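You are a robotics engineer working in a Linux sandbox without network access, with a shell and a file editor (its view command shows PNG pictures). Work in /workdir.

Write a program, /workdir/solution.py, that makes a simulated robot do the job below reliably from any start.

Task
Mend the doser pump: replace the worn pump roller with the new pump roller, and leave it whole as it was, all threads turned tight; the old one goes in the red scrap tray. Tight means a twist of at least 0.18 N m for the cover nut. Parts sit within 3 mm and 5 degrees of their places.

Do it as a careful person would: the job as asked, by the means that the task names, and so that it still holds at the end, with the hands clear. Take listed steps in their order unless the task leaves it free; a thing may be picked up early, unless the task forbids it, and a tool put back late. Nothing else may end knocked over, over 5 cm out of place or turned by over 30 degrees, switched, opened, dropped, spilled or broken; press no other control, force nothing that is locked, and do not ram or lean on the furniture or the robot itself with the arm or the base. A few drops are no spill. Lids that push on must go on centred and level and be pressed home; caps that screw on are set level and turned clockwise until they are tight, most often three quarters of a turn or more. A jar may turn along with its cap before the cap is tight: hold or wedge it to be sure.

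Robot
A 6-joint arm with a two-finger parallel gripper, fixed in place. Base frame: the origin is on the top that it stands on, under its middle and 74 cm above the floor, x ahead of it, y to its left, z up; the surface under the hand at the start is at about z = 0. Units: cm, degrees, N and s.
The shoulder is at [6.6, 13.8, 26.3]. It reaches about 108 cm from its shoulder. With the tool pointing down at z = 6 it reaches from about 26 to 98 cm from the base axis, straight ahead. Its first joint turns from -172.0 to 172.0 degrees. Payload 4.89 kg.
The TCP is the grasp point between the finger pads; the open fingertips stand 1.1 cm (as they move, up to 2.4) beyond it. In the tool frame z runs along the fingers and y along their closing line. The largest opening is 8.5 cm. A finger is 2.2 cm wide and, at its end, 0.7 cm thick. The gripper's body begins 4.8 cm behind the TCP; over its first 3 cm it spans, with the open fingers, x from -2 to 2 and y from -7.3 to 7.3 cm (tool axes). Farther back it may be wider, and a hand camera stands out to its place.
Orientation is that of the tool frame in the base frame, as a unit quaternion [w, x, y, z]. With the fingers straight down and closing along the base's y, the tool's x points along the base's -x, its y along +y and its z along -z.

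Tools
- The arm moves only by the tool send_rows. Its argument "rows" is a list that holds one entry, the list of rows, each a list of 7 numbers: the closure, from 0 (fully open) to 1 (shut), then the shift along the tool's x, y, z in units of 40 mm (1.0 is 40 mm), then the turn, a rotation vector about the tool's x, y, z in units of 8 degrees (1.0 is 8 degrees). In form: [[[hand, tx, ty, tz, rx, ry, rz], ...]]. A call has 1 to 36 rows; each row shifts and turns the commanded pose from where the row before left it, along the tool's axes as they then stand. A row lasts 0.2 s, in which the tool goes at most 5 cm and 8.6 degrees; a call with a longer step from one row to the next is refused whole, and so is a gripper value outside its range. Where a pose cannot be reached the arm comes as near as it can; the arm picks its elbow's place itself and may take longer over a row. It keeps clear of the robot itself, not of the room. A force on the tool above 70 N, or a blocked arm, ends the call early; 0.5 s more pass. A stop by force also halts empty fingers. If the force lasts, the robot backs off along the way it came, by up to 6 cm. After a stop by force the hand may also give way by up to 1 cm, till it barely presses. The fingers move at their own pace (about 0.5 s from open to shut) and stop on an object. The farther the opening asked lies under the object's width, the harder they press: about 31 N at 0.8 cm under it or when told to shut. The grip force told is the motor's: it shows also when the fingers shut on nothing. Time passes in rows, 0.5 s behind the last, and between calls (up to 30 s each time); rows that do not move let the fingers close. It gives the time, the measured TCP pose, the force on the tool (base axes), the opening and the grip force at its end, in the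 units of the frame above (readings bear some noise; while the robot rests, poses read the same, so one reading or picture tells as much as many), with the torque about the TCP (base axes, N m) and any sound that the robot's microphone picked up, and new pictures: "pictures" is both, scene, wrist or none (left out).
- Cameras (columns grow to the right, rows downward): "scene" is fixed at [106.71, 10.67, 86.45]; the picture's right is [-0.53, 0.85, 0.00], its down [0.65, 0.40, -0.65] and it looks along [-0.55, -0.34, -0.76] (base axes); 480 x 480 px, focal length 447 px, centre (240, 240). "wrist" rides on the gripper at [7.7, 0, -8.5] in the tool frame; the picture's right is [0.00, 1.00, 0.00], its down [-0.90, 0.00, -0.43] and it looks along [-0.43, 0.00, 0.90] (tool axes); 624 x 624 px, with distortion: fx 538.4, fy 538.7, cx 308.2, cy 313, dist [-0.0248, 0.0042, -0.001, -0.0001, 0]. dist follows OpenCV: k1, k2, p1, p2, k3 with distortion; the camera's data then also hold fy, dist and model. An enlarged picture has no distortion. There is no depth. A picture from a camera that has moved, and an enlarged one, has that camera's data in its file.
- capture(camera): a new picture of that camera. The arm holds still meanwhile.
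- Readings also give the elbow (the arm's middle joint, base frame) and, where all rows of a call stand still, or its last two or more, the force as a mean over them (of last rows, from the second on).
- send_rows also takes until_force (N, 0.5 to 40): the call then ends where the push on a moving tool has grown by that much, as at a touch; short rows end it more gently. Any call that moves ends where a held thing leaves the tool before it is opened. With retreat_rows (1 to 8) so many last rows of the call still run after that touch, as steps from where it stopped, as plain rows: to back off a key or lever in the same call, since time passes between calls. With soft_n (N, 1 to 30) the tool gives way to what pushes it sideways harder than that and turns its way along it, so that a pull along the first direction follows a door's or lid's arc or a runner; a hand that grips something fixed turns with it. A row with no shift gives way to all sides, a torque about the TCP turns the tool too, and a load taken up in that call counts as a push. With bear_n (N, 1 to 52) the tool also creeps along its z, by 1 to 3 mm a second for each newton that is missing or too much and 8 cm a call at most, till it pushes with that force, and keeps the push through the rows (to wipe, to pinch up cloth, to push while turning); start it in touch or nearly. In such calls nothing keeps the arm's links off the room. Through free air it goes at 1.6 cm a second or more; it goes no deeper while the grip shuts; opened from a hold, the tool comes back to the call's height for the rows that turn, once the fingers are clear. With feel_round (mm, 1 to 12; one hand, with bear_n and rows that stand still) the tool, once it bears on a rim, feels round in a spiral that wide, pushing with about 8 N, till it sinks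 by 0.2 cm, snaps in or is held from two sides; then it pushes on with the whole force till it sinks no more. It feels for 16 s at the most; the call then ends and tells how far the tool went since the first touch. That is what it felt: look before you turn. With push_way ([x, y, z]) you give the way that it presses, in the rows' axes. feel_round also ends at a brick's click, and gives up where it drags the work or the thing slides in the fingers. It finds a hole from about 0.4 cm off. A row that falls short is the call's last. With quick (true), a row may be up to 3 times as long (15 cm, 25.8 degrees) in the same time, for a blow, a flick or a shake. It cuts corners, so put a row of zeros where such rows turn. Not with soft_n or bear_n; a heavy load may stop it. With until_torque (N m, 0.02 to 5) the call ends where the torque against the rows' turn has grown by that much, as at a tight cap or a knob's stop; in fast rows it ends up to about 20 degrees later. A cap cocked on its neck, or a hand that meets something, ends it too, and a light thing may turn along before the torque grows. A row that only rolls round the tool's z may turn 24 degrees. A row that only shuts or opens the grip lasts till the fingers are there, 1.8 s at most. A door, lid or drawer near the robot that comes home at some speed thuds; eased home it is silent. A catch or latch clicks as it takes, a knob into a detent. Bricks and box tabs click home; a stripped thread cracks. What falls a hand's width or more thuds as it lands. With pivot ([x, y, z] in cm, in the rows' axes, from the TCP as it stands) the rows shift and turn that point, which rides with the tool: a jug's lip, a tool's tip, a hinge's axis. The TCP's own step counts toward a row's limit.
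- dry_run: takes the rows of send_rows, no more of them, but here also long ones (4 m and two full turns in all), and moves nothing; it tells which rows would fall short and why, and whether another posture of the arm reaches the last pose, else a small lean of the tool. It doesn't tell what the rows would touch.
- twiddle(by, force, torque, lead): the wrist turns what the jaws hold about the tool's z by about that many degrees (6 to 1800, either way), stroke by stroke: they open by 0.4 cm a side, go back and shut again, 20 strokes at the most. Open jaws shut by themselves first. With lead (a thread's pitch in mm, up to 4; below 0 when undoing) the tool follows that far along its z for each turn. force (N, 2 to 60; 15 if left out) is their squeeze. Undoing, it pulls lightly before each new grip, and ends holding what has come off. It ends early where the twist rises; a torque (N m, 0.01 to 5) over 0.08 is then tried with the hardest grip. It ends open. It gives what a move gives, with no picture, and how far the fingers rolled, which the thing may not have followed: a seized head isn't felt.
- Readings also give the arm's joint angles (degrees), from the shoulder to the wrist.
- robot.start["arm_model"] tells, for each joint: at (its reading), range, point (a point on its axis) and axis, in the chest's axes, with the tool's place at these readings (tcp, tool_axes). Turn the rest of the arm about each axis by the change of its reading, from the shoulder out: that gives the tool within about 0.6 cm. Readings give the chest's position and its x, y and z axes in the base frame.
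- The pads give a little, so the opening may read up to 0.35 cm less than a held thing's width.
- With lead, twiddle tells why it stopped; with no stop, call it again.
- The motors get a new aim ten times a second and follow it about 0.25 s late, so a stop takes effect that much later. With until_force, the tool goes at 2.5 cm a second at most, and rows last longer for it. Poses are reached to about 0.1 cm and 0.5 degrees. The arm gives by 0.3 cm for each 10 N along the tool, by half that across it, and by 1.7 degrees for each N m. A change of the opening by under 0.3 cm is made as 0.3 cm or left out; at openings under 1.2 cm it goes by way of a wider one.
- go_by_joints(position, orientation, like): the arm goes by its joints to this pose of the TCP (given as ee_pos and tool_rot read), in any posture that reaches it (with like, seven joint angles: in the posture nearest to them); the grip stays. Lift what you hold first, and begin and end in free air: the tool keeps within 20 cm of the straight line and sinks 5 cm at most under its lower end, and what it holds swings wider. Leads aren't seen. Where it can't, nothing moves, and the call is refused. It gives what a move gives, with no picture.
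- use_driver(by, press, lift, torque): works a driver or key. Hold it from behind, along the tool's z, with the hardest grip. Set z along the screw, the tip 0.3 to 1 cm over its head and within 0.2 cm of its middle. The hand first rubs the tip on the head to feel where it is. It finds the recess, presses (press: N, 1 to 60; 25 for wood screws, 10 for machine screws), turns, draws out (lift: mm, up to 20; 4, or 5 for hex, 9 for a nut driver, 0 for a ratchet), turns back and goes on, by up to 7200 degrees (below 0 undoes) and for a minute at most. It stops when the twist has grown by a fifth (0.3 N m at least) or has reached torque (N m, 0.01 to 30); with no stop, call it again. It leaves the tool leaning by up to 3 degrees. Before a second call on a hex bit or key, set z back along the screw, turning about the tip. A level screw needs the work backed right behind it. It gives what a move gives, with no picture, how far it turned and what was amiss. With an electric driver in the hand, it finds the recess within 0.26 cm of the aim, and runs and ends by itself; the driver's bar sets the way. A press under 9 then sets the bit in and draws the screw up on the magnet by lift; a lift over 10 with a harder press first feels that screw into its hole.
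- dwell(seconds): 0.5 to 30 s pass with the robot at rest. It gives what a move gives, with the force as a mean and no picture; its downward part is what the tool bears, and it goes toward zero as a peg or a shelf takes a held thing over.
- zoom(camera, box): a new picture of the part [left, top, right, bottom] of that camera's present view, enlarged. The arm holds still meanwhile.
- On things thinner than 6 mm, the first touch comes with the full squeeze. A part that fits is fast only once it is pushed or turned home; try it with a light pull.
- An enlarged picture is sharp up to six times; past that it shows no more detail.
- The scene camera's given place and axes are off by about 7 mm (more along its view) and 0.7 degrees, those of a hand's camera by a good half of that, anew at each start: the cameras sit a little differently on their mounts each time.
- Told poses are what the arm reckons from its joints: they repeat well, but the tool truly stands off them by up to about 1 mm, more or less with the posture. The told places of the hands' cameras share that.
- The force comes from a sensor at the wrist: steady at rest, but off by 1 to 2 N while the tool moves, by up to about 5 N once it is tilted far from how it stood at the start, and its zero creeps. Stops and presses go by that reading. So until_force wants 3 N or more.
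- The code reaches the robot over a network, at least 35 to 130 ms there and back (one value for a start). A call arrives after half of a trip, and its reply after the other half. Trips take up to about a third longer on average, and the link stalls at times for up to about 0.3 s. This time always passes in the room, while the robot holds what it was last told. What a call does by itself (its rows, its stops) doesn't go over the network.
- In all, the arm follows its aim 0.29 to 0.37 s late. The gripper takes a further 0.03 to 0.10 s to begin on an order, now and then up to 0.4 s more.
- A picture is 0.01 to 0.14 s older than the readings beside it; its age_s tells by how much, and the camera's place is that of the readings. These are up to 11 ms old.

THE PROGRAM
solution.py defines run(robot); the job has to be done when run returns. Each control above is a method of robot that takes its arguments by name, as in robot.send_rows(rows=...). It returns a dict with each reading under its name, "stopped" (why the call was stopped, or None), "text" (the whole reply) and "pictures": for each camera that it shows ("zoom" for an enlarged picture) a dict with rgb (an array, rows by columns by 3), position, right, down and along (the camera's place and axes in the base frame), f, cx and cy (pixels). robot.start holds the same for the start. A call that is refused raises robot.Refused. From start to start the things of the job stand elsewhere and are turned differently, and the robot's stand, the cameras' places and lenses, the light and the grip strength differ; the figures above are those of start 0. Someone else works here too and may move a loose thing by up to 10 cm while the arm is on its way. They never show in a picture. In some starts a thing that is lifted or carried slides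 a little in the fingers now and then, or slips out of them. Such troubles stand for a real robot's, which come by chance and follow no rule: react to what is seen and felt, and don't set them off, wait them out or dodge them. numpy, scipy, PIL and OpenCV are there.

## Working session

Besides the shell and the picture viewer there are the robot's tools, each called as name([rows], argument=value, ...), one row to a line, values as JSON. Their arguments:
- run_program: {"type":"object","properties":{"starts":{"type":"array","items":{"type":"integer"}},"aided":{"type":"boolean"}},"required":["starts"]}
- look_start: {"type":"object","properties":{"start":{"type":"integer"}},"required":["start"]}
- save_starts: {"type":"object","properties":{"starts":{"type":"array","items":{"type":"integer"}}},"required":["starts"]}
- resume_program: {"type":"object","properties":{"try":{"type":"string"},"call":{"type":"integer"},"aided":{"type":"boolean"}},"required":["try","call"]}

Start 0 reads:
time: 0.0
ee_pos: [43.77, 11.83, 27.59]
tool_rot: [0.001, -0.002, 1.0, 0.001]
contact_force: [0.1, -0.1, 0.0]
moment: [0.01, 0.01, 0.0]
finger_gap: 8.53
finger_force: 0.0
joint angles: [-2.4, -11.6, 0.0, 125.9, 114.4, 89.9, -2.6]
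elbow: [-2.51, 1.1, 67.89]
chest position: [-0.01, -0.02, 26.31]
chest axes: [[1.0, -0.0004, 0.0], [0.0004, 1.0, 0.0], [0.0, 0.0, 1.0]]
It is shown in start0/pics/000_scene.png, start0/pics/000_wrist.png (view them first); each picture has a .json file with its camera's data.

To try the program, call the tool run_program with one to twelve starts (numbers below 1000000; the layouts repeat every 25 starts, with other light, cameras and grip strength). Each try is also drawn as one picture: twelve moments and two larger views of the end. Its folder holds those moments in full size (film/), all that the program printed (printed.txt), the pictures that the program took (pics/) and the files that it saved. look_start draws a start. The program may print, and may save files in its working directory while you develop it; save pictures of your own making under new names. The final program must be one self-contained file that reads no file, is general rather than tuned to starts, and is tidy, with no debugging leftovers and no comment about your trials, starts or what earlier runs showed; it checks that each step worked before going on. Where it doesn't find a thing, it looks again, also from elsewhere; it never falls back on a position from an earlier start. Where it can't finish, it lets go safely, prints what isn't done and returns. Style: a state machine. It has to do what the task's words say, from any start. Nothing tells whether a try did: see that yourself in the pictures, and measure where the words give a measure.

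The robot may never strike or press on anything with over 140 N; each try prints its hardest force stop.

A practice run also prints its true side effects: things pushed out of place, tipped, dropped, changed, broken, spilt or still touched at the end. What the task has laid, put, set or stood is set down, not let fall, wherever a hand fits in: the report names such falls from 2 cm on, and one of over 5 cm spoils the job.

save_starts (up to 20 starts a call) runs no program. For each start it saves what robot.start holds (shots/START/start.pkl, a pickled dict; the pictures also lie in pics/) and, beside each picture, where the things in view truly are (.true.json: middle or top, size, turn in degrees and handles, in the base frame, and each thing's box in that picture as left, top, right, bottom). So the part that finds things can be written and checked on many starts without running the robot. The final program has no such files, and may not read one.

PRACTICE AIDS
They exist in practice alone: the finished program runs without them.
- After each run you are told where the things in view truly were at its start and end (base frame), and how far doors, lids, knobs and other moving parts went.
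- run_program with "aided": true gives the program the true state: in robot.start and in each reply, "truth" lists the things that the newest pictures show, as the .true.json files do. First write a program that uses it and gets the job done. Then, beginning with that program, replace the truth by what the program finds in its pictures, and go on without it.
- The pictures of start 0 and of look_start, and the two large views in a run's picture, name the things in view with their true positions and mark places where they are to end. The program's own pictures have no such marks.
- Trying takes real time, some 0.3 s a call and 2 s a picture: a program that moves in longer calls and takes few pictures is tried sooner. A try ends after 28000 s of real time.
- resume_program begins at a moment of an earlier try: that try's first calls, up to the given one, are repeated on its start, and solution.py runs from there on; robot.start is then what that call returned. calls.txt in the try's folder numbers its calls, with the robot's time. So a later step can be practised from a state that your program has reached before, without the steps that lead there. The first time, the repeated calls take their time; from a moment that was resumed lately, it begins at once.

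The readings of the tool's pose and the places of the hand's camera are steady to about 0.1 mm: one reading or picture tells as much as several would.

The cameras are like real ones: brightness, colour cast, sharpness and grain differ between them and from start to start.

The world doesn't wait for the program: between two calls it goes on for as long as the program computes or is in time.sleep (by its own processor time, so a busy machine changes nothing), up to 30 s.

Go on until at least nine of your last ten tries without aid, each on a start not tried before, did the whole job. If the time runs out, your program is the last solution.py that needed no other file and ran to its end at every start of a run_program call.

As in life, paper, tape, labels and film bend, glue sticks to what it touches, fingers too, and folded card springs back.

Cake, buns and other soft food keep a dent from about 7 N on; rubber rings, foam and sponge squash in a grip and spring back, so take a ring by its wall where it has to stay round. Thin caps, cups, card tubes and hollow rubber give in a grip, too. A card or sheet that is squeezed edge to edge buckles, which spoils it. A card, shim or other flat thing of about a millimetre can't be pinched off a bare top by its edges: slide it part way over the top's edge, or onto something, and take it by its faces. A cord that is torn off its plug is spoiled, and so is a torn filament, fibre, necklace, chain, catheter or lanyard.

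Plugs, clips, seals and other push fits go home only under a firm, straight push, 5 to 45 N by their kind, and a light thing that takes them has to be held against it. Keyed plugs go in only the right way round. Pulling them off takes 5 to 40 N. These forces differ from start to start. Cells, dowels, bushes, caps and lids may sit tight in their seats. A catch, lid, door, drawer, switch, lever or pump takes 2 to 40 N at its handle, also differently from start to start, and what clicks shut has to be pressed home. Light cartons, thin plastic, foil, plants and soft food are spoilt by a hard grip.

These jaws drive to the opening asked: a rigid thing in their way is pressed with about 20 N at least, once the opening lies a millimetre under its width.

```bash
cd /workdir; ls -laR . | head -50; cat start0/pics/*.json; nproc; python3 -c "import cv2, scipy, numpy; print(cv2.__version__, scipy.__version__, numpy.__version__)"; pip list 2>/dev/null
```

```text
.:
total 16
drwxr-xr-x  4 agent agent 4096 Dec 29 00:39 .
drwxr-xr-x 22 root  root  4096 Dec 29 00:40 ..
drwxr-xr-x  2 agent agent 4096 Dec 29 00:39 pics
drwxr-xr-x  3 agent agent 4096 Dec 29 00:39 start0

./pics:
total 8
drwxr-xr-x 2 agent agent 4096 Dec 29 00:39 .
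drwxr-xr-x 4 agent agent 4096 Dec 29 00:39 ..

./start0:
total 12
drwxr-xr-x 3 agent agent 4096 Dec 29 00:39 .
drwxr-xr-x 4 agent agent 4096 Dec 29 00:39 ..
drwxr-xr-x 2 agent agent 4096 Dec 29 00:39 pics

./start0/pics:
total 844
drwxr-xr-x 2 agent agent   4096 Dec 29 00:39 .
drwxr-xr-x 3 agent agent   4096 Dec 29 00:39 ..
-rw-r--r-- 1 agent agent    196 Jan  1  1970 000_scene.json
-rw-r--r-- 1 agent agent 370458 Jan  1  1970 000_scene.png
-rw-r--r-- 1 agent agent    269 Jan  1  1970 000_wrist.json
-rw-r--r-- 1 agent agent 472699 Jan  1  1970 000_wrist.png
{"position": [106.71, 10.67, 86.45], "right": [-0.5295, 0.8483, 0.0], "down": [0.6471, 0.4039, -0.6466], "along": [-0.5485, -0.3423, -0.7629], "f": 446.9, "cx": 240.0, "cy": 240.0, "age_s": 0.079}{"position": [36.16, 11.84, 36.02], "right": [-0.0015, 1.0, 0.0016], "down": [0.902, 0.0007, 0.4316], "along": [0.4316, 0.0021, -0.902], "f": 538.4, "cx": 308.2, "cy": 313.0, "fy": 538.7, "dist": [-0.0248, 0.0042, -0.001, -0.0001, 0], "model": "radial", "age_s": 0.016}2
4.12.0 1.16.1 2.3.5
```

View /workdir/start0/pics/000_scene.png

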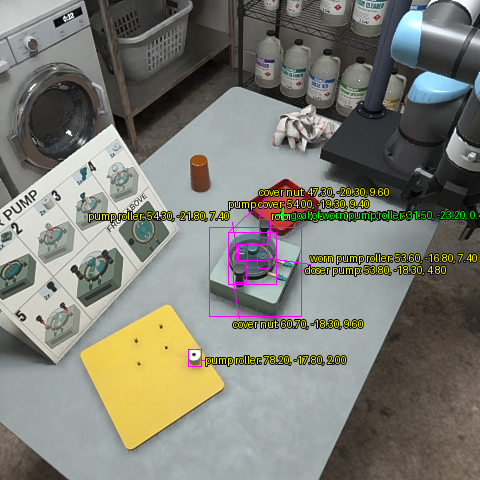

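View /workdir/start0/pics/000_wrist.png

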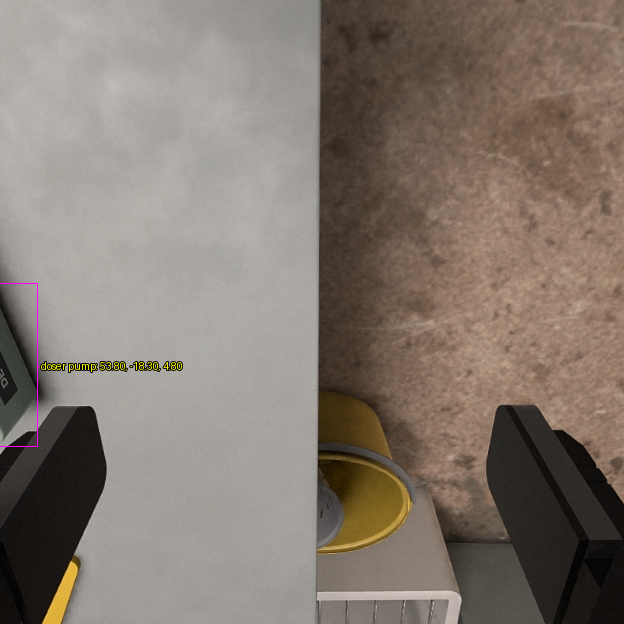

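save_starts(starts=[0,1,2,3,4,5,6,7,8,9,10,11])

```text
shots/0: start.pkl, pics/000_scene.true.json, pics/000_wrist.true.json
shots/1: start.pkl, pics/000_scene.true.json, pics/000_wrist.true.json
shots/2: start.pkl, pics/000_scene.true.json, pics/000_wrist.true.json
shots/3: start.pkl, pics/000_scene.true.json, pics/000_wrist.true.json
shots/4: start.pkl, pics/000_scene.true.json, pics/000_wrist.true.json
shots/5: start.pkl, pics/000_scene.true.json, pics/000_wrist.true.json
shots/6: start.pkl, pics/000_scene.true.json, pics/000_wrist.true.json
shots/7: start.pkl, pics/000_scene.true.json, pics/000_wrist.true.json
shots/8: start.pkl, pics/000_scene.true.json, pics/000_wrist.true.json
shots/9: start.pkl, pics/000_scene.true.json, pics/000_wrist.true.json
shots/10: start.pkl, pics/000_scene.true.json, pics/000_wrist.true.json
shots/11: start.pkl, pics/000_scene.true.json, pics/000_wrist.true.json
```

```bash
cd /workdir; ls -R shots/0; cat shots/0/pics/000_scene.true.json; echo; python3 -c "
import pickle
d=pickle.load(open('shots/0/start.pkl','rb'))
for k,v in d.items():
    if k=='pictures':
        for c,p in v.items(): print(c,{a:(b if a!='rgb' else b.shape) for a,b in p.items()})
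    else: print(k,repr(v))
"
python3 -c "
from PIL import Image
W=Image.new('RGB',(480*4,480*3))
for i in range(12):
    W.paste(Image.open(f'shots/{i}/pics/000_scene.png'),((i%4)*480,(i//4)*480))
W.save('m.png')
"
```

```text
shots/0:
pics
start.pkl

shots/0/pics:
000_scene.json
000_scene.png
000_scene.true.json
000_wrist.json
000_wrist.png
000_wrist.true.json
{"time_s": 0.0, "things": [{"name": "doser pump", "centre": [53.8, -18.3, 4.8], "size": [16.8, 16.0, 9.5], "yaw": -172.0, "tilt": 0, "foot_top_z": [0.0, 9.5], "box": [209, 227, 301, 316]}, {"name": "pump roller", "centre": [78.2, -17.8, 2.0], "size": [2.5, 2.5, 2.4], "yaw": 27.0, "tilt": 0, "foot_top_z": [0.8, 3.2], "box": [188, 349, 201, 366]}, {"name": "pump roller", "centre": [54.3, -21.8, 7.4], "size": [2.5, 2.5, 2.4], "yaw": -172.0, "tilt": 0, "foot_top_z": [6.2, 8.6], "box": [236, 247, 247, 261]}, {"name": "rotor bridge", "centre": [54.0, -19.3, 9.7], "size": [2.2, 6.8, 2.1], "yaw": -172.0, "tilt": 0, "foot_top_z": [8.6, 10.7], "box": [238, 244, 267, 260]}, {"name": "pump cover", "centre": [54.0, -19.3, 9.4], "size": [15.6, 10.4, 4.4], "yaw": -172.0, "tilt": 0, "foot_top_z": [7.2, 11.6], "box": [228, 232, 276, 284]}, {"name": "cover nut", "centre": [60.7, -18.3, 9.6], "size": [2.6, 2.6, 3.8], "yaw": -172.0, "tilt": 0, "foot_top_z": [7.7, 11.5], "box": [233, 263, 246, 282]}, {"name": "cover nut", "centre": [47.3, -20.3, 9.6], "size": [2.6, 2.6, 3.8], "yaw": -172.0, "tilt": 0, "foot_top_z": [7.7, 11.5], "box": [259, 219, 270, 237]}, {"name": "worn pump roller", "centre": [53.6, -16.8, 7.4], "size": [2.5, 2.5, 2.4], "yaw": -172.0, "tilt": 0, "foot_top_z": [6.2, 8.6], "box": [257, 255, 269, 268]}, {"name": "doser scrap tray", "top": [31.5, -23.2, 0.4], "size": [14.4, 12.4], "yaw": 164.0}]}
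stopped None
text 'time: 0.0\nee_pos: [43.77, 11.83, 27.59]\ntool_rot: [0.001, -0.002, 1.0, 0.001]\ncontact_force: [0.1, -0.1, 0.0]\nmoment: [0.01, 0.01, 0.0]\nfinger_gap: 8.53\nfinger_force: 0.0\njoint angles: [-2.4, -11.6, 0.0, 125.9, 114.4, 89.9, -2.6]\nelbow: [-2.51, 1.1, 67.89]\nchest position: [-0.01, -0.02, 26.31]\nchest axes: [[1.0, -0.0004, 0.0], [0.0004, 1.0, 0.0], [0.0, 0.0, 1.0]]'
time 0.0
ee_pos [43.77, 11.83, 27.59]
tool_rot [0.001, -0.002, 1.0, 0.001]
contact_force [0.1, -0.1, 0.0]
moment [0.01, 0.01, 0.0]
finger_gap 8.53
finger_force 0.0
joint angles [-2.4, -11.6, 0.0, 125.9, 114.4, 89.9, -2.6]
elbow [-2.51, 1.1, 67.89]
chest position [-0.01, -0.02, 26.31]
chest axes [[1.0, -0.0004, 0.0], [0.0004, 1.0, 0.0], [0.0, 0.0, 1.0]]
scene {'position': array([106.71,  10.67,  86.45]), 'right': array([-0.5295,  0.8483,  0.    ]), 'down': array([ 0.6471,  0.4039, -0.6466]), 'along': array([-0.5485, -0.3423, -0.7629]), 'f': 446.9, 'cx': 240.0, 'cy': 240.0, 'age_s': 0.079, 'rgb': (480, 480, 3)}
wrist {'position': array([36.16, 11.84, 36.02]), 'right': array([-0.0015,  1.    ,  0.0016]), 'down': array([9.020e-01, 7.000e-04, 4.316e-01]), 'along': array([ 0.4316,  0.0021, -0.902 ]), 'f': 538.4, 'cx': 308.2, 'cy': 313.0, 'fy': 538.7, 'dist': array([-0.0248,  0.0042, -0.001 , -0.0001,  0.    ]), 'model': 'radial', 'age_s': 0.016, 'rgb': (624, 624, 3)}
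arm_model {'at': [-2.43, -11.59, 0.0, 125.94, 114.45, 89.91, -2.61], 'range': [[-170.0, 170.0], [-95.0, 112.0], [0.0, 0.0], [2.0, 164.0], [-66.0, 273.0], [-170.0, 170.0], [-175.0, 175.0]], 'point': [[6.0, 0.0, 0.0], [6.58, 13.79, 0.0], [6.58, 13.79, 0.0], [-2.5, 1.06, 41.64], [33.18, -0.45, 25.48], [33.72, 12.24, 25.48], [43.73, 11.83, 15.49]], 'axis': [[0.0, 0.0, 1.0], [0.0423, 0.9991, 0.0], [0.0, 0.0, 0.0], [0.0423, 0.9991, 0.0], [-0.0423, -0.9991, 0.0], [-0.9991, 0.0423, -0.0018], [0.0018, 0.0014, -1.0]], 'slides': [False, False, False, False, False, False, False], 'tcp': [43.75, 11.85, 1.29], 'tool_axes': [[-1.0, -0.0033, -0.0018], [-0.0033, 1.0, 0.0014], [0.0018, 0.0014, -1.0]]}
```

View /workdir/m.png

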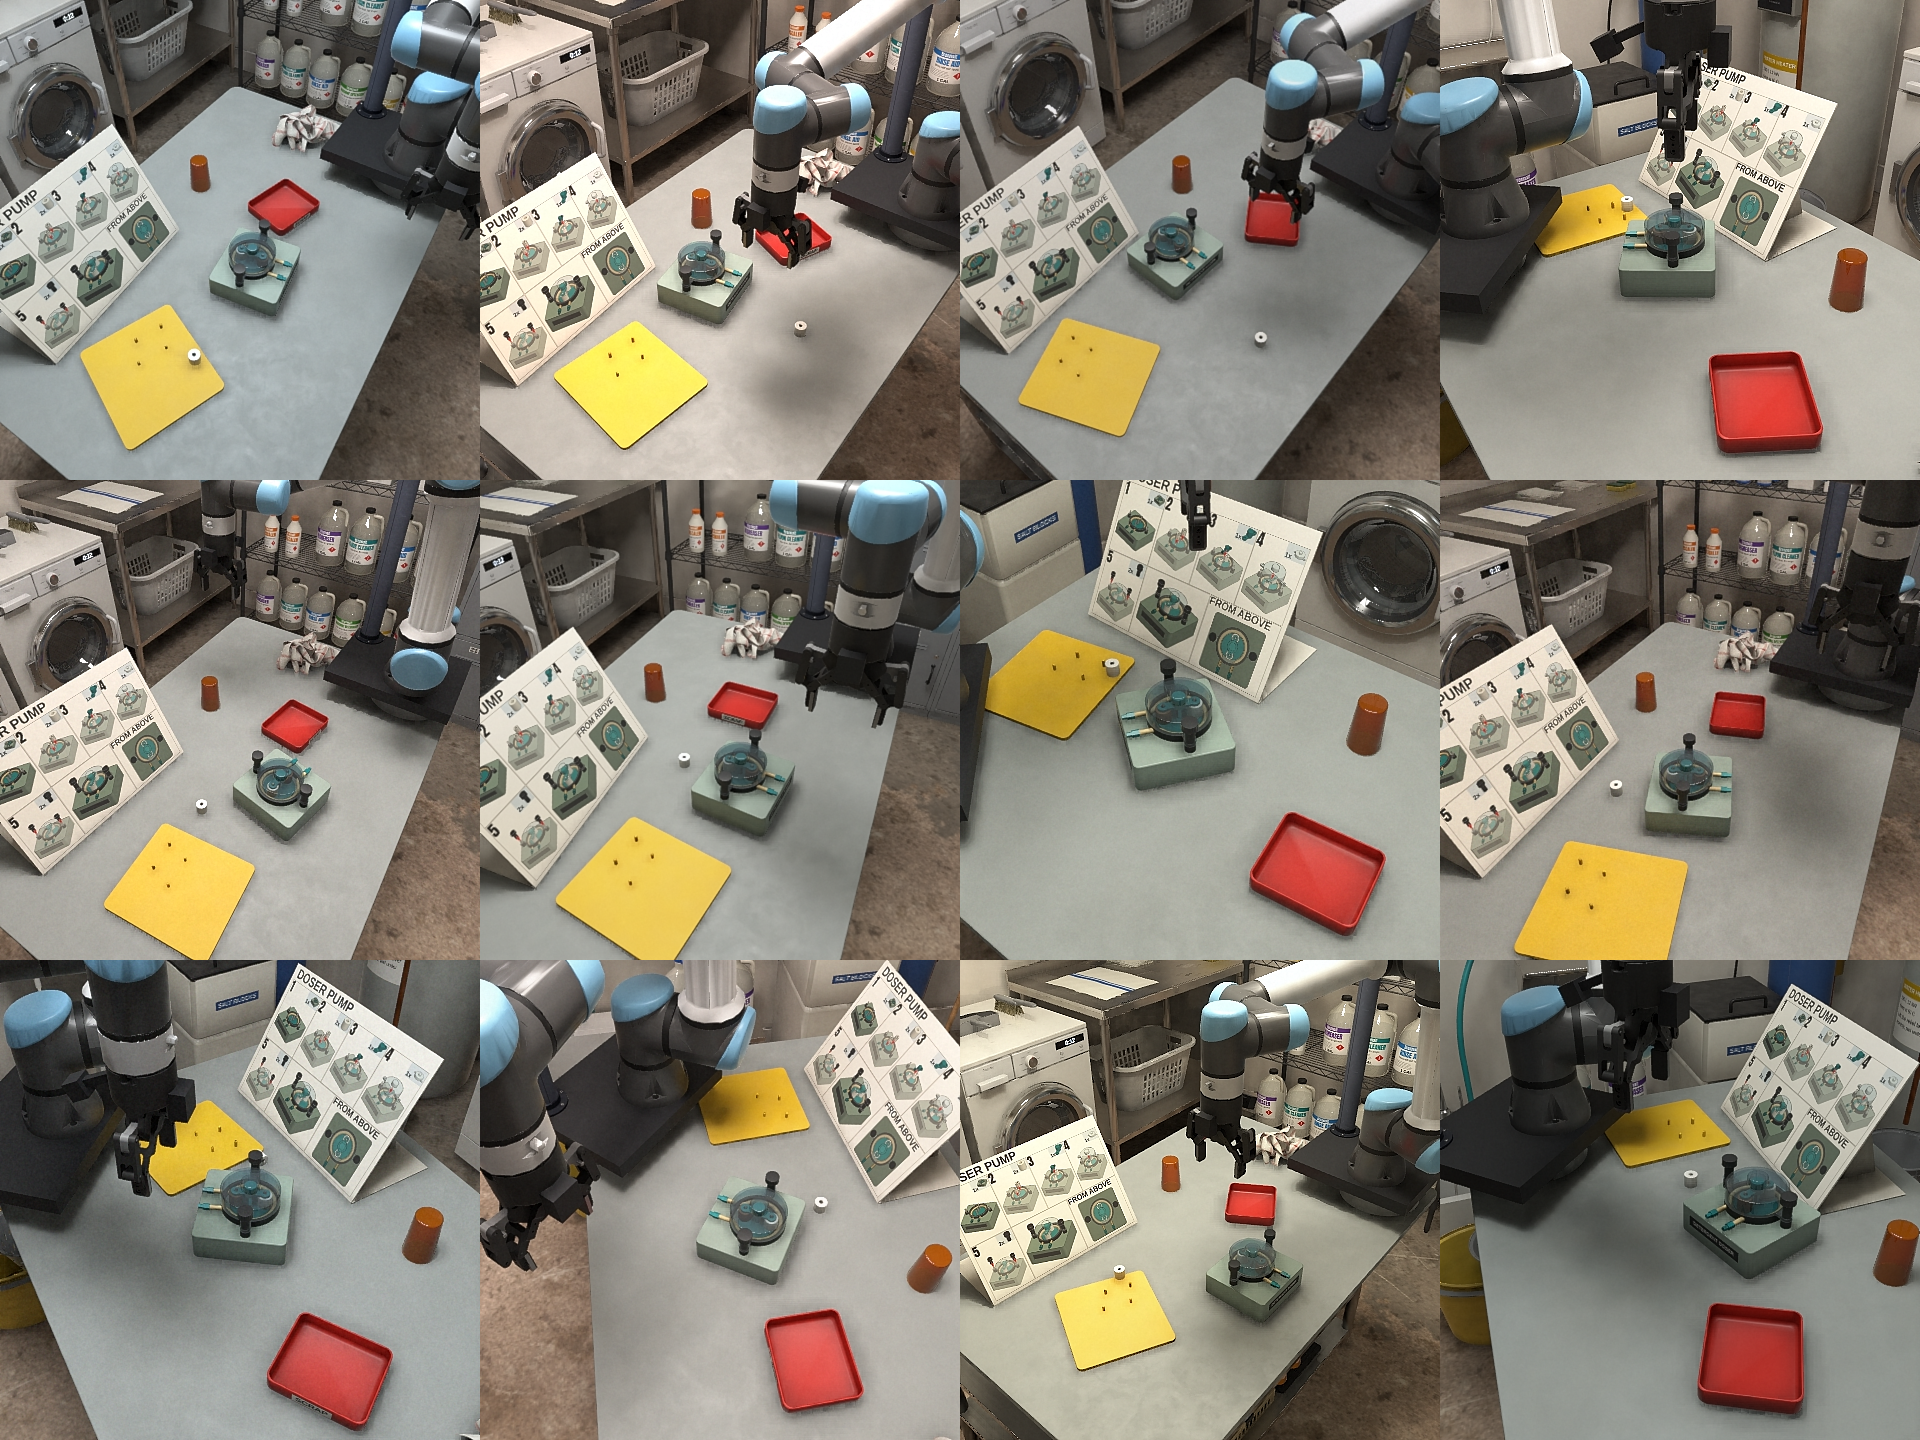

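```bash
cd /workdir; python3 -c "
import json,pickle
for i in range(12):
    d=pickle.load(open(f'shots/{i}/start.pkl','rb'))
    print('==',i,d['ee_pos'],d['tool_rot'],d['joint angles'],'cam',d['pictures']['scene']['position'],d['pictures']['scene']['f'],d['pictures']['wrist']['f'],d['chest position'], d['chest axes'][0])
    for t in json.load(open(f'shots/{i}/pics/000_scene.true.json'))['things']:
        print('   ',t['name'],t.get('centre',t.get('top')),t['yaw'],t.get('foot_top_z'), t['size'])
"
cat > solution.py <<'E'
from PIL import Image
def run(robot):
    for n,b in enumerate([[0,120,180,300],[0,200,160,360],[200,215,310,325],[110,300,230,420],[60,130,180,250]]):
        r=robot.zoom(camera='scene',box=b)
        print(r['text'], r['pictures']['zoom']['rgb'].shape, {k:v for k,v in r['pictures']['zoom'].items() if k!='rgb'})
E
```

```text
== 0 [43.77, 11.83, 27.59] [0.001, -0.002, 1.0, 0.001] [-2.4, -11.6, 0.0, 125.9, 114.4, 89.9, -2.6] cam [106.71  10.67  86.45] 446.9 538.4 [-0.01, -0.02, 26.31] [1.0, -0.0004, 0.0]
    doser pump [53.8, -18.3, 4.8] -172.0 [0.0, 9.5] [16.8, 16.0, 9.5]
    pump roller [78.2, -17.8, 2.0] 27.0 [0.8, 3.2] [2.5, 2.5, 2.4]
    pump roller [54.3, -21.8, 7.4] -172.0 [6.2, 8.6] [2.5, 2.5, 2.4]
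    rotor bridge [54.0, -19.3, 9.7] -172.0 [8.6, 10.7] [2.2, 6.8, 2.1]
    pump cover [54.0, -19.3, 9.4] -172.0 [7.2, 11.6] [15.6, 10.4, 4.4]
    cover nut [60.7, -18.3, 9.6] -172.0 [7.7, 11.5] [2.6, 2.6, 3.8]
    cover nut [47.3, -20.3, 9.6] -172.0 [7.7, 11.5] [2.6, 2.6, 3.8]
    worn pump roller [53.6, -16.8, 7.4] -172.0 [6.2, 8.6] [2.5, 2.5, 2.4]
    doser scrap tray [31.5, -23.2, 0.4] 164.0 None [14.4, 12.4]
== 1 [61.97, -9.89, 27.5] [0.001, 0.0, 1.0, 0.0] [-23.7, 12.9, 0.0, 101.3, 114.2, 90.0, -23.7] cam [133.39  33.64  98.07] 614.1 538.4 [-0.0, 0.0, 26.31] [1.0, 0.0, 0.0]
    doser pump [54.6, -30.4, 4.8] -170.0 [0.0, 9.5] [16.8, 16.0, 9.5]
    pump roller [52.7, -6.7, 1.2] -177.0 [0.0, 2.4] [2.5, 2.5, 2.4]
    pump roller [55.2, -33.9, 7.4] -170.0 [6.2, 8.6] [2.5, 2.5, 2.4]
    rotor bridge [54.8, -31.4, 9.7] -170.0 [8.6, 10.7] [2.2, 6.8, 2.1]
    pump cover [54.8, -31.4, 9.4] -170.0 [7.2, 11.6] [15.6, 10.4, 4.4]
    cover nut [61.5, -30.2, 9.6] -170.0 [7.7, 11.5] [2.6, 2.6, 3.8]
    cover nut [48.1, -32.6, 9.6] -170.0 [7.7, 11.5] [2.6, 2.6, 3.8]
    worn pump roller [54.3, -29.0, 7.4] -170.0 [6.2, 8.6] [2.5, 2.5, 2.4]
    doser scrap tray [28.4, -23.8, 0.4] 158.0 None [14.4, 12.4]
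    yellow parts board [83.4, -26.4, 1.1] 172.0 [0.0, 2.2] [21.0, 23.0, 2.2]
== 2 [50.1, -10.11, 29.77] [-0.001, 0.001, 1.0, 0.001] [-30.1, -4.1, 0.0, 116.1, 111.9, 90.0, -30.0] cam [118.37  28.47 113.53] 605.0 538.4 [-0.01, 0.01, 26.3] [1.0, 0.0, 0.0]
    doser pump [55.5, -31.5, 4.8] 178.0 [0.0, 9.5] [16.8, 16.0, 9.5]
    pump roller [60.4, -3.3, 1.2] 141.0 [0.0, 2.4] [2.5, 2.5, 2.4]
    pump roller [55.4, -35.0, 7.4] 178.0 [6.2, 8.6] [2.5, 2.5, 2.4]
    rotor bridge [55.5, -32.5, 9.7] 178.0 [8.6, 10.7] [2.2, 6.8, 2.1]
    pump cover [55.5, -32.5, 9.4] 178.0 [7.2, 11.6] [15.6, 10.4, 4.4]
    cover nut [62.3, -32.8, 9.6] 178.0 [7.7, 11.5] [2.6, 2.6, 3.8]
    cover nut [48.7, -32.3, 9.6] 178.0 [7.7, 11.5] [2.6, 2.6, 3.8]
    worn pump roller [55.6, -30.0, 7.4] 178.0 [6.2, 8.6] [2.5, 2.5, 2.4]
    doser scrap tray [30.7, -21.2, 0.4] 32.0 None [14.4, 12.4]
    red scrap tray [30.7, -21.2, 1.5] 32.0 [0.0, 3.0] [15.0, 13.0, 3.0]
== 3 [44.83, -20.25, 35.42] [-0.001, -0.001, 1.0, 0.0] [-45.3, -8.8, 0.0, 111.6, 102.8, 90.1, -45.4] cam [ 55.92 -85.5   61.58] 611.1 538.4 [-0.01, 0.0, 26.29] [1.0, 0.0004, 0.0]
    doser pump [37.9, 3.1, 4.8] -82.0 [0.0, 9.5] [16.8, 16.0, 9.5]
    pump roller [25.1, 22.7, 2.0] -127.0 [0.8, 3.2] [2.5, 2.5, 2.4]
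    pump roller [41.4, 3.5, 7.4] -82.0 [6.2, 8.6] [2.5, 2.5, 2.4]
    rotor bridge [38.9, 3.2, 9.7] -82.0 [8.6, 10.7] [2.2, 6.8, 2.1]
    pump cover [38.9, 3.2, 9.4] -82.0 [7.2, 11.6] [15.6, 10.4, 4.4]
    cover nut [38.0, 9.9, 9.6] -82.0 [7.7, 11.5] [2.6, 2.6, 3.8]
    cover nut [39.8, -3.6, 9.6] -82.0 [7.7, 11.5] [2.6, 2.6, 3.8]
    worn pump roller [36.4, 2.9, 7.4] -82.0 [6.2, 8.6] [2.5, 2.5, 2.4]
    doser scrap tray [56.0, -26.8, 0.4] -77.0 None [14.4, 12.4]
    red scrap tray [56.0, -26.8, 1.5] -77.0 [0.0, 3.0] [15.0, 13.0, 3.0]
    amber cup [68.2, -1.7, 4.6] 131.0 [0.0, 9.2] [5.6, 5.6, 9.2]
== 4 [25.85, -49.37, 31.32] [0.0, 0.0, 1.0, 0.0] [-82.7, 6.1, 0.0, 103.3, 109.4, 90.0, -82.7] cam [110.82   9.08  84.09] 428.0 538.4 [-0.0, 0.01, 26.29] [1.0, 0.0, 0.0]
    doser pump [54.1, -14.1, 4.8] -101.0 [0.0, 9.5] [16.8, 16.0, 9.5]
    pump roller [66.3, -27.9, 1.2] 81.0 [0.0, 2.4] [2.5, 2.5, 2.4]
    pump roller [57.5, -14.7, 7.4] -101.0 [6.2, 8.6] [2.5, 2.5, 2.4]
    rotor bridge [55.1, -14.2, 9.7] -101.0 [8.6, 10.7] [2.2, 6.8, 2.1]
    pump cover [55.1, -14.2, 9.4] -101.0 [7.2, 11.6] [15.6, 10.4, 4.4]
    cover nut [56.4, -7.6, 9.6] -101.0 [7.7, 11.5] [2.6, 2.6, 3.8]
    cover nut [53.7, -20.9, 9.6] -101.0 [7.7, 11.5] [2.6, 2.6, 3.8]
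    worn pump roller [52.6, -13.8, 7.4] -101.0 [6.2, 8.6] [2.5, 2.5, 2.4]
    doser scrap tray [31.2, -21.9, 0.4] 172.0 None [14.4, 12.4]
    amber cup [35.5, -47.0, 4.6] -4.0 [0.0, 9.2] [5.6, 5.6, 9.2]
    red scrap tray [31.2, -21.9, 1.5] 172.0 [0.0, 3.0] [15.0, 13.0, 3.0]Traceback (most recent call last):
  File "<string>", line 7, in <module>
    print('   ',t['name'],t.get('centre',t.get('top')),t['yaw'],t.get('foot_top_z'), t['size'])
                                                       ~^^^^^^^
KeyError: 'yaw'
```

run_program(starts=[0], aided=true)

```text
start 0: the program ran to its end; ended at 0 s after 5 calls; force stops 0; side effects: none; picture: runs/002_start0/film.png
truly, at the start (base frame, cm): doser pump middle [53.8, -18.3, 4.8], turned -172.0 degrees; pump roller middle [78.2, -17.8, 2.0], turned 27.0 degrees; pump roller middle [54.3, -21.8, 7.4], turned -172.0 degrees; rotor bridge middle [54.0, -19.3, 9.7], turned -172.0 degrees; pump cover middle [54.0, -19.3, 9.4], turned -172.0 degrees; cover nut middle [60.7, -18.3, 9.6], turned -172.0 degrees; cover nut middle [47.3, -20.3, 9.6], turned -172.0 degrees; worn pump roller middle [53.6, -16.8, 7.4], turned -172.0 degrees; doser scrap tray top [31.5, -23.2, 0.4], turned 164.0 degrees
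truly, at the end (base frame, cm): doser pump middle [53.8, -18.3, 4.8], turned -172.0 degrees; pump roller middle [78.2, -17.8, 2.0], turned 27.0 degrees; pump roller middle [54.3, -21.8, 7.4], turned -172.0 degrees; rotor bridge middle [54.0, -19.3, 9.7], turned -172.0 degrees; pump cover middle [54.0, -19.3, 9.4], turned -172.0 degrees; cover nut middle [60.7, -18.3, 9.6], turned -172.0 degrees; cover nut middle [47.3, -20.3, 9.6], turned -172.0 degrees; worn pump roller middle [53.6, -16.8, 7.4], turned -172.0 degrees; doser scrap tray top [31.5, -23.2, 0.4], turned 164.0 degrees
2.67 times; it has an f, cx and cy of its own (480, 480, 3) {'position': array([106.71,  10.67,  86.45]), 'right': array([-0.5295,  0.8483,  0.    ]), 'down': array([ 0.6471,  0.4039, -0.6466]), 'along': array([-0.5485, -0.3423, -0.7629]), 'f': 1191.7, 'cx': 640.0, 'cy': 320.0, 'age_s': 0.073}
3.00 times; it has an f, cx and cy of its own (480, 480, 3) {'position': array([106.71,  10.67,  86.45]), 'right': array([-0.5295,  0.8483,  0.    ]), 'down': array([ 0.6471,  0.4039, -0.6466]), 'along': array([-0.5485, -0.3423, -0.7629]), 'f': 1340.7, 'cx': 720.0, 'cy': 120.0, 'age_s': 0.066}
4.36 times; it has an f, cx and cy of its own (480, 480, 3) {'position': array([106.71,  10.67,  86.45]), 'right': array([-0.5295,  0.8483,  0.    ]), 'down': array([ 0.6471,  0.4039, -0.6466]), 'along': array([-0.5485, -0.3423, -0.7629]), 'f': 1950.1, 'cx': 174.5, 'cy': 109.1, 'age_s': 0.06}
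4.00 times; it has an f, cx and cy of its own (480, 480, 3) {'position': array([106.71,  10.67,  86.45]), 'right': array([-0.5295,  0.8483,  0.    ]), 'down': array([ 0.6471,  0.4039, -0.6466]), 'along': array([-0.5485, -0.3423, -0.7629]), 'f': 1787.6, 'cx': 520.0, 'cy': -240.0, 'age_s': 0.12}
4.00 times; it has an f, cx and cy of its own (480, 480, 3) {'position': array([106.71,  10.67,  86.45]), 'right': array([-0.5295,  0.8483,  0.    ]), 'down': array([ 0.6471,  0.4039, -0.6466]), 'along': array([-0.5485, -0.3423, -0.7629]), 'f': 1787.6, 'cx': 720.0, 'cy': 440.0, 'age_s': 0.057}
```

```bash
cd /workdir; ls -R runs/002_start0 | head -40; cat runs/002_start0/calls.txt; python3 -c "
from PIL import Image
import glob
f=sorted(glob.glob('runs/002_start0/pics/*zoom*.png'))
W=Image.new('RGB',(480*3,480*2))
for i,x in enumerate(f):
    W.paste(Image.open(x),((i%3)*480,(i//3)*480))
W.save('m.png')
"
python3 -c "
import json,pickle
for i in range(5,12):
    d=pickle.load(open(f'shots/{i}/start.pkl','rb'))
    print('==',i,d['ee_pos'],d['joint angles'],'cam',d['pictures']['scene']['position'],d['pictures']['scene']['f'])
    for t in json.load(open(f'shots/{i}/pics/000_scene.true.json'))['things']:
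        if t['name'] in ('rotor bridge','cover nut','pump cover'): continue
        print('   ',t['name'],t.get('centre',t.get('top')),t.get('yaw'),t.get('foot_top_z'), t['size'])
"
```

```text
runs/002_start0:
calls.txt
film
film.png
pics
printed.txt
solution.py

runs/002_start0/film:
00_0s.png
01_0s.png
02_0s.png
03_0s.png
04_0s.png
05_0s.png
06_0s.png
07_0s.png
08_0s.png
09_0s.png
10_0s.png
11_0s.png

runs/002_start0/pics:
000_scene.json
000_scene.png
000_wrist.json
000_wrist.png
001_zoom.json
001_zoom.png
002_zoom.json
002_zoom.png
003_zoom.json
003_zoom.png
004_zoom.json
004_zoom.png
005_zoom.json
005_zoom.png
1 0.1 s zoom
2 0.1 s zoom
3 0.2 s zoom
4 0.2 s zoom
5 0.3 s zoom
== 5 [64.01, 3.74, 32.1] [-9.6, 12.3, 0.0, 94.7, 107.1, 90.0, -9.6] cam [118.81   8.85  73.2 ] 463.6
    doser pump [58.1, -13.0, 4.8] 176.0 [0.0, 9.5] [16.8, 16.0, 9.5]
    pump roller [55.1, -28.3, 1.2] 47.0 [0.0, 2.4] [2.5, 2.5, 2.4]
    pump roller [57.8, -16.5, 7.4] 176.0 [6.2, 8.6] [2.5, 2.5, 2.4]
    worn pump roller [58.2, -11.5, 7.4] 176.0 [6.2, 8.6] [2.5, 2.5, 2.4]
    doser scrap tray [31.4, -23.7, 0.4] 89.0 None [14.4, 12.4]
    yellow parts board [84.4, -20.7, 1.1] 173.0 [0.0, 2.2] [21.0, 23.0, 2.2]
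== 6 [48.58, -1.46, 37.26] [-20.3, -11.1, 0.0, 110.7, 99.5, 90.0, -20.3] cam [ 39.96 -78.91  80.3 ] 654.4
    doser pump [44.6, -5.0, 4.8] -82.0 [0.0, 9.5] [16.8, 16.0, 9.5]
    pump roller [35.3, 13.3, 2.0] 95.0 [0.8, 3.2] [2.5, 2.5, 2.4]
    pump roller [48.0, -4.5, 7.4] -82.0 [6.2, 8.6] [2.5, 2.5, 2.4]
    worn pump roller [43.1, -5.2, 7.4] -82.0 [6.2, 8.6] [2.5, 2.5, 2.4]
    doser scrap tray [61.3, -32.2, 0.4] 142.0 None [14.4, 12.4]
    doser pump leaflet [52.3, 24.1, 13.3] -46.0 [0.0, 26.5] [42.0, 19.3, 26.5]
    amber cup [75.3, -8.8, 4.6] 131.0 [0.0, 9.2] [5.6, 5.6, 9.2]
== 7 [51.71, 0.59, 36.24] [-16.3, -6.3, 0.0, 108.3, 102.0, 90.0, -16.3] cam [119.4    5.89  70.81] 466.9
    doser pump [60.2, -21.9, 4.8] -158.0 [0.0, 9.5] [16.8, 16.0, 9.5]
    pump roller [64.9, -36.6, 1.2] 178.0 [0.0, 2.4] [2.5, 2.5, 2.4]
    pump roller [61.5, -25.2, 7.4] -158.0 [6.2, 8.6] [2.5, 2.5, 2.4]
    worn pump roller [59.7, -20.5, 7.4] -158.0 [6.2, 8.6] [2.5, 2.5, 2.4]
    doser scrap tray [29.5, -23.9, 0.4] -162.0 None [14.4, 12.4]
== 8 [38.25, -29.99, 31.46] [-60.7, -6.9, 0.0, 116.0, 109.1, 90.0, -60.7] cam [ 62.61 -80.97  80.49] 593.5
    doser pump [44.6, -10.5, 4.8] -83.0 [0.0, 9.5] [16.8, 16.0, 9.5]
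    pump roller [43.2, 6.9, 1.2] 50.0 [-0.5, 2.8] [2.5, 2.5, 2.4]
    pump roller [48.1, -10.1, 7.4] -83.0 [6.2, 8.6] [2.5, 2.5, 2.4]
    worn pump roller [43.1, -10.7, 7.4] -83.0 [6.2, 8.6] [2.5, 2.5, 2.4]
    doser scrap tray [63.8, -35.6, 0.4] -14.0 None [14.4, 12.4]
    red scrap tray [63.8, -35.6, 1.5] -14.0 [0.0, 3.0] [15.0, 13.0, 3.0]
== 9 [32.21, -47.01, 35.55] [-75.3, 5.3, 0.0, 97.8, 103.1, 90.0, -75.3] cam [ 67.01 -64.13  88.94] 529.8
    doser pump [40.8, -15.1, 4.8] -79.0 [0.0, 9.5] [16.8, 16.0, 9.5]
    pump roller [48.7, -1.8, 1.2] 21.0 [0.0, 2.4] [2.5, 2.5, 2.4]
    pump roller [44.3, -14.5, 7.4] -79.0 [6.2, 8.6] [2.5, 2.5, 2.4]
    worn pump roller [39.4, -15.4, 7.4] -79.0 [6.2, 8.6] [2.5, 2.5, 2.4]
    doser scrap tray [62.1, -30.4, 0.4] -46.0 None [14.4, 12.4]
== 10 [62.12, -9.5, 36.27] [-23.2, 9.3, 0.0, 92.1, 101.4, 90.0, -23.2] cam [138.41  47.88  96.72] 595.3
    doser pump [53.6, -5.1, 4.8] -180.0 [0.0, 9.5] [16.8, 16.0, 9.5]
    pump roller [71.4, -30.8, 2.0] -151.0 [0.8, 3.2] [2.5, 2.5, 2.4]
    pump roller [53.6, -8.6, 7.4] -180.0 [6.2, 8.6] [2.5, 2.5, 2.4]
    worn pump roller [53.6, -3.6, 7.4] -180.0 [6.2, 8.6] [2.5, 2.5, 2.4]
    doser scrap tray [29.3, -23.3, 0.4] -148.0 None [14.4, 12.4]
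    yellow parts board [81.0, -23.1, 1.1] 153.0 [0.0, 2.2] [21.0, 23.0, 2.2]
== 11 [39.98, -24.34, 34.1] [-54.4, -11.4, 0.0, 115.6, 104.2, 90.0, -54.5] cam [ 72.81 -81.61  65.55] 609.9
    doser pump [48.4, -5.5, 4.8] -27.0 [0.0, 9.5] [16.8, 16.0, 9.5]
    pump roller [33.5, 3.7, 1.2] 2.0 [0.0, 2.4] [2.5, 2.5, 2.4]
    pump roller [50.0, -2.4, 7.4] -27.0 [6.2, 8.6] [2.5, 2.5, 2.4]
    worn pump roller [47.8, -6.8, 7.4] -27.0 [6.2, 8.6] [2.5, 2.5, 2.4]
    doser scrap tray [57.9, -30.5, 0.4] -73.0 None [14.4, 12.4]
    red scrap tray [57.9, -30.5, 1.5] -73.0 [0.0, 3.0] [15.0, 13.0, 3.0]
```

View /workdir/m.png

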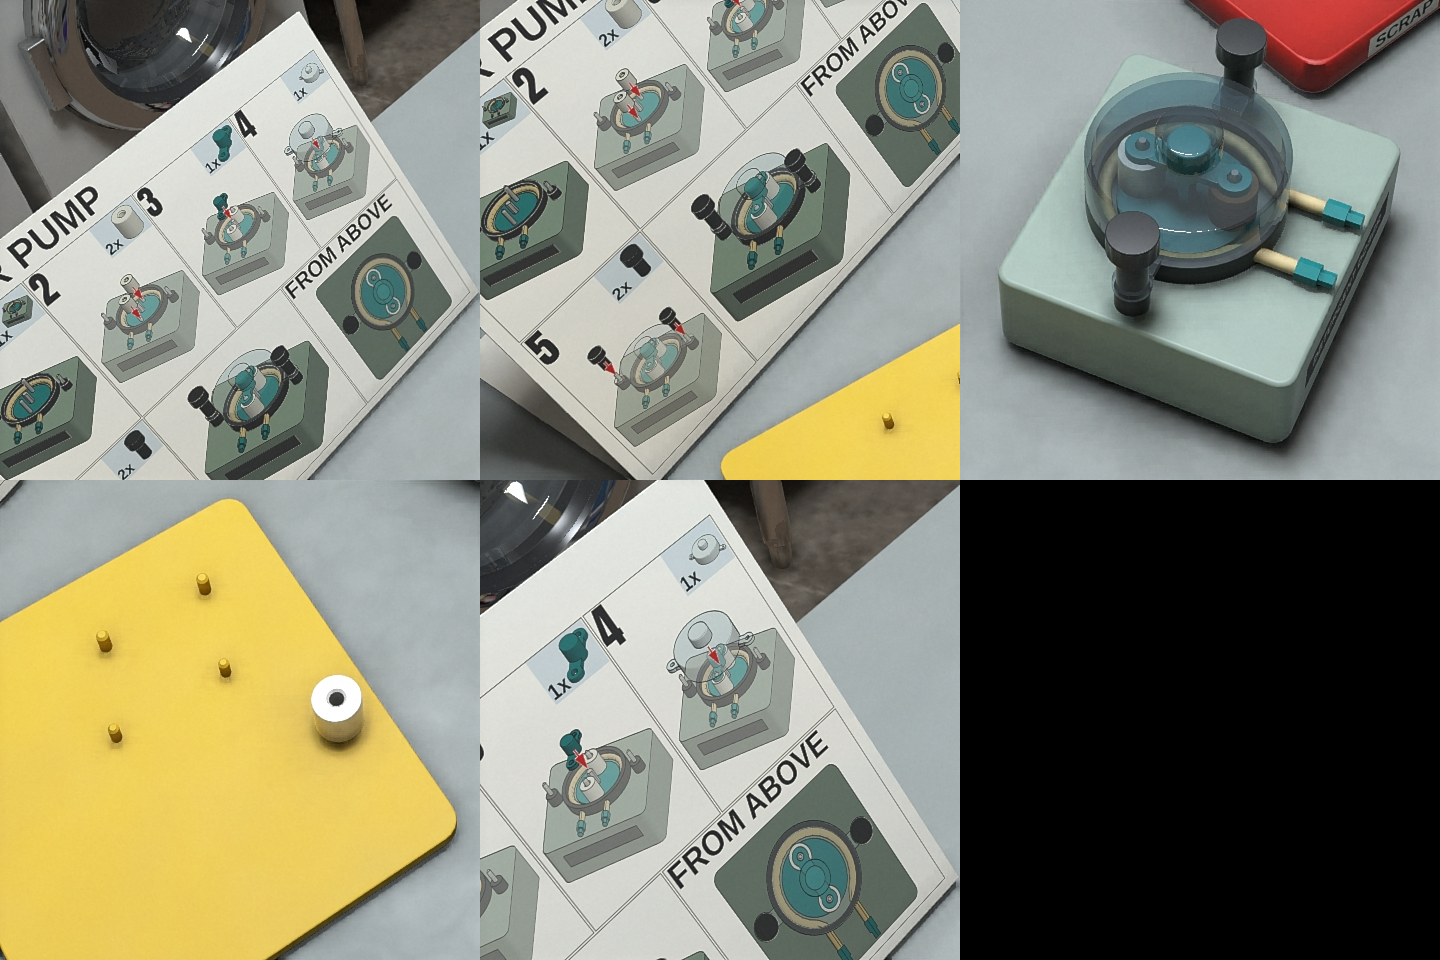

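```bash
cd /workdir; grep -o '{"name": "pump roller"[^}]*}' shots/8/pics/000_scene.true.json; mkdir -p dev; cat > dev/base.py <<'E'
import math, time
import numpy as np, cv2
from scipy.spatial.transform import Rotation as Rot
def down(yaw, lean=0.0):
    return Rot.from_euler('z', yaw, degrees=True).as_matrix() @ np.diag([-1.,1,-1]) @ Rot.from_euler('y', lean, degrees=True).as_matrix()
class Arm:
    def __init__(s, robot):
        s.r=robot; s.hand=0.0; s.take(robot.start)
    def take(s, r):
        s.last=r
        s.p=np.array(r['ee_pos'],float); q=r['tool_rot']; s.R=Rot.from_quat([q[1],q[2],q[3],q[0]]).as_matrix()
        return r
    def rows(s, p, R, step=4.0, turn=8.0, hand=None):
        hand=s.hand if hand is None else hand
        d=np.array(p,float)-s.p; rv=Rot.from_matrix(s.R.T@R).as_rotvec()
        n=max(1,math.ceil(np.linalg.norm(d)/step),math.ceil(np.degrees(np.linalg.norm(rv))/turn))
        out=[]; Rc=s.R.copy(); dR=Rot.from_rotvec(rv/n).as_matrix()
        for i in range(n):
            out.append([hand,*(Rc.T@d/n/4),*(np.degrees(rv/n)/8)]); Rc=Rc@dR
        return [[float(v) for v in r] for r in out]
    def go(s,p,R=None,step=4.0,turn=8.0,**k):
        R=s.R if R is None else R
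        rows=s.rows(p,R,step,turn)
        for i in range(0,len(rows),36):
            r=s.take(s.r.send_rows(rows=[rows[i:i+36]],**k))
            if r['stopped']: break
        return r
    def grip(s,gap):
        s.hand=float(np.clip(1-gap/8.5,0,1))
        return s.take(s.r.send_rows(rows=[[[s.hand,0,0,0,0,0,0]]]))
    def show(s,tag=''):
        r=s.last
        print(tag,r['time'],r['ee_pos'],r['tool_rot'],'F',r['contact_force'],'M',r['moment'],'gap',r['finger_gap'],r['finger_force'],'stop',r['stopped'])
    def look(s,pt,dist,yaw,pitch=0.0):
        """camera looks at pt from dist; pitch 0: tool vertical"""
        R=down(yaw,pitch); al=R@np.array([-0.4316,0,0.902]); c=np.array(pt)-al*dist
        return s.go(c-R@np.array([7.7,0,-8.5]),R)
def T(r,name):
    return [t for t in r['truth'] if t['name']==name]
E
cat dev/base.py > solution.py; cat >> solution.py <<'E'
def run(robot):
    a=Arm(robot)
    print(robot.start['truth'])
    c=np.array([54,-19.3,9.0])
    for yaw,pitch,d in [(8,0,25),(98,0,25),(8,25.6,25),(8,-25,25)]:
        a.look(c,d,yaw,pitch); a.show()
        r=robot.capture(camera='wrist'); print(r.keys())
        r=robot.zoom(camera='wrist',box=[130,135,490,495])
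    a.go([60,-19,25],down(0))
    a.look([80,-25,1],28,0); a.show()
    r=robot.capture(camera='wrist'); print(r['truth']); print(r['text'])
E
```

```text
{"name": "pump roller", "centre": [43.2, 6.9, 1.2], "size": [2.5, 2.5, 2.4], "yaw": 50.0, "tilt": 90, "foot_top_z": [-0.5, 2.8], "box": [259, 190, 268, 206]}
{"name": "pump roller", "centre": [48.1, -10.1, 7.4], "size": [2.5, 2.5, 2.4], "yaw": -83.0, "tilt": 0, "foot_top_z": [6.2, 8.6], "box": [258, 232, 272, 250]}
```

run_program(starts=[0], aided=true)

```text
start 0: the program ran to its end; ended at 15 s after 15 calls; force stops 0; side effects: none; picture: runs/003_start0/film.png
truly, at the start (base frame, cm): doser pump middle [53.8, -18.3, 4.8], turned -172.0 degrees; pump roller middle [78.2, -17.8, 2.0], turned 27.0 degrees; pump roller middle [54.3, -21.8, 7.4], turned -172.0 degrees; rotor bridge middle [54.0, -19.3, 9.7], turned -172.0 degrees; pump cover middle [54.0, -19.3, 9.4], turned -172.0 degrees; cover nut middle [60.7, -18.3, 9.6], turned -172.0 degrees; cover nut middle [47.3, -20.3, 9.6], turned -172.0 degrees; worn pump roller middle [53.6, -16.8, 7.4], turned -172.0 degrees; doser scrap tray top [31.5, -23.2, 0.4], turned 164.0 degrees
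truly, at the end (base frame, cm): doser pump middle [53.8, -18.3, 4.8], turned -172.0 degrees; pump roller middle [78.2, -17.8, 2.0], turned 27.0 degrees; pump roller middle [54.3, -21.8, 7.4], turned -172.0 degrees; rotor bridge middle [54.0, -19.3, 9.7], turned -172.0 degrees; pump cover middle [54.0, -19.3, 9.4], turned -172.0 degrees; cover nut middle [60.7, -18.3, 9.6], turned -172.0 degrees; cover nut middle [47.3, -20.3, 9.6], turned -172.0 degrees; worn pump roller middle [53.6, -16.8, 7.4], turned -172.0 degrees; doser scrap tray top [31.5, -23.2, 0.4], turned 164.0 degrees; yellow parts board middle [84.6, -24.1, 1.1], turned 157.0 degrees; doser pump leaflet middle [73.0, -51.0, 13.3], turned -179.0 degrees
entre': [53.6, -16.8, 7.4], 'size': [2.5, 2.5, 2.4], 'yaw': -172.0, 'tilt': 0, 'foot_top_z': [6.2, 8.6]}, {'name': 'doser scrap tray', 'top': [31.5, -23.2, 0.4], 'size': [14.4, 12.4], 'yaw': 164.0}]
 2.6 [50.88, -19.73, 23.08] [0.002, -0.071, 0.997, 0.0] F [-0.1, 0.6, 0.8] M [-0.1, -0.02, -0.01] gap 8.53 0.1 stop None
dict_keys(['stopped', 'text', 'taken', 'truth', 'pictures'])
 6.0 [54.44, -22.38, 23.07] [0.001, 0.753, -0.657, -0.002] F [-0.4, 0.0, 0.5] M [-0.01, -0.05, 0.0] gap 8.53 0.1 stop None
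dict_keys(['stopped', 'text', 'taken', 'truth', 'pictures'])
 9.2 [57.3, -18.84, 23.01] [-0.222, -0.068, 0.973, -0.016] F [0.2, -1.2, 1.9] M [0.12, -0.1, -0.07] gap 8.53 0.1 stop None
dict_keys(['stopped', 'text', 'taken', 'truth', 'pictures'])
 11.3 [45.31, -20.51, 20.43] [0.216, -0.069, 0.974, 0.013] F [-0.3, 1.8, -1.7] M [-0.21, -0.15, -0.11] gap 8.53 0.0 stop None
dict_keys(['stopped', 'text', 'taken', 'truth', 'pictures'])
 14.7 [75.59, -24.99, 17.61] [-0.002, -0.001, 1.0, 0.0] F [0.1, -0.1, 0.5] M [0.0, 0.0, -0.01] gap 8.53 0.1 stop None
[{'name': 'doser pump', 'centre': [53.8, -18.3, 4.8], 'size': [16.8, 16.0, 9.5], 'yaw': -172.0, 'tilt': 0, 'foot_top_z': [0.0, 9.5]}, {'name': 'pump roller', 'centre': [78.2, -17.8, 2.0], 'size': [2.5, 2.5, 2.4], 'yaw': 27.0, 'tilt': 0, 'foot_top_z': [0.8, 3.2]}, {'name': 'pump roller', 'centre': [54.3, -21.8, 7.4], 'size': [2.5, 2.5, 2.4], 'yaw': -172.0, 'tilt': 0, 'foot_top_z': [6.2, 8.6]}, {'name': 'rotor bridge', 'centre': [54.0, -19.3, 9.7], 'size': [2.2, 6.8, 2.1], 'yaw': -172.0, 'tilt': 0, 'foot_top_z': [8.6, 10.7]}, {'name': 'pump cover', 'centre': [54.0, -19.3, 9.4], 'size': [15.6, 10.4, 4.4], 'yaw': -172.0, 'tilt': 0, 'foot_top_z': [7.2, 11.6]}, {'name': 'cover nut', 'centre': [60.7, -18.3, 9.6], 'size': [2.6, 2.6, 3.8], 'yaw': -172.0, 'tilt': 0, 'foot_top_z': [7.7, 11.5]}, {'name': 'cover nut', 'centre': [47.3, -20.3, 9.6], 'size': [2.6, 2.6, 3.8], 'yaw': -172.0, 'tilt': 0, 'foot_top_z': [7.7, 11.5]}, {'name': 'worn pump roller', 'centre': [53.6, -16.8, 7.4], 'size': [2.5, 2.5, 2.4], 'yaw': -172.0, 'tilt': 0, 'foot_top_z': [6.2, 8.6]}, {'name': 'doser scrap tray', 'top': [31.5, -23.2, 0.4], 'size': [14.4, 12.4], 'yaw': 164.0}, {'name': 'yellow parts board', 'centre': [84.6, -24.1, 1.1], 'size': [21.0, 23.0, 2.2], 'yaw':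 157.0, 'tilt': 0, 'foot_top_z': [0.0, 2.2]}, {'name': 'doser pump leaflet', 'centre': [73.0, -51.0, 13.3], 'size': [42.0, 19.3, 26.5], 'yaw': -179.0, 'tilt': 0, 'foot_top_z': [0.0, 26.5]}]
taken
```

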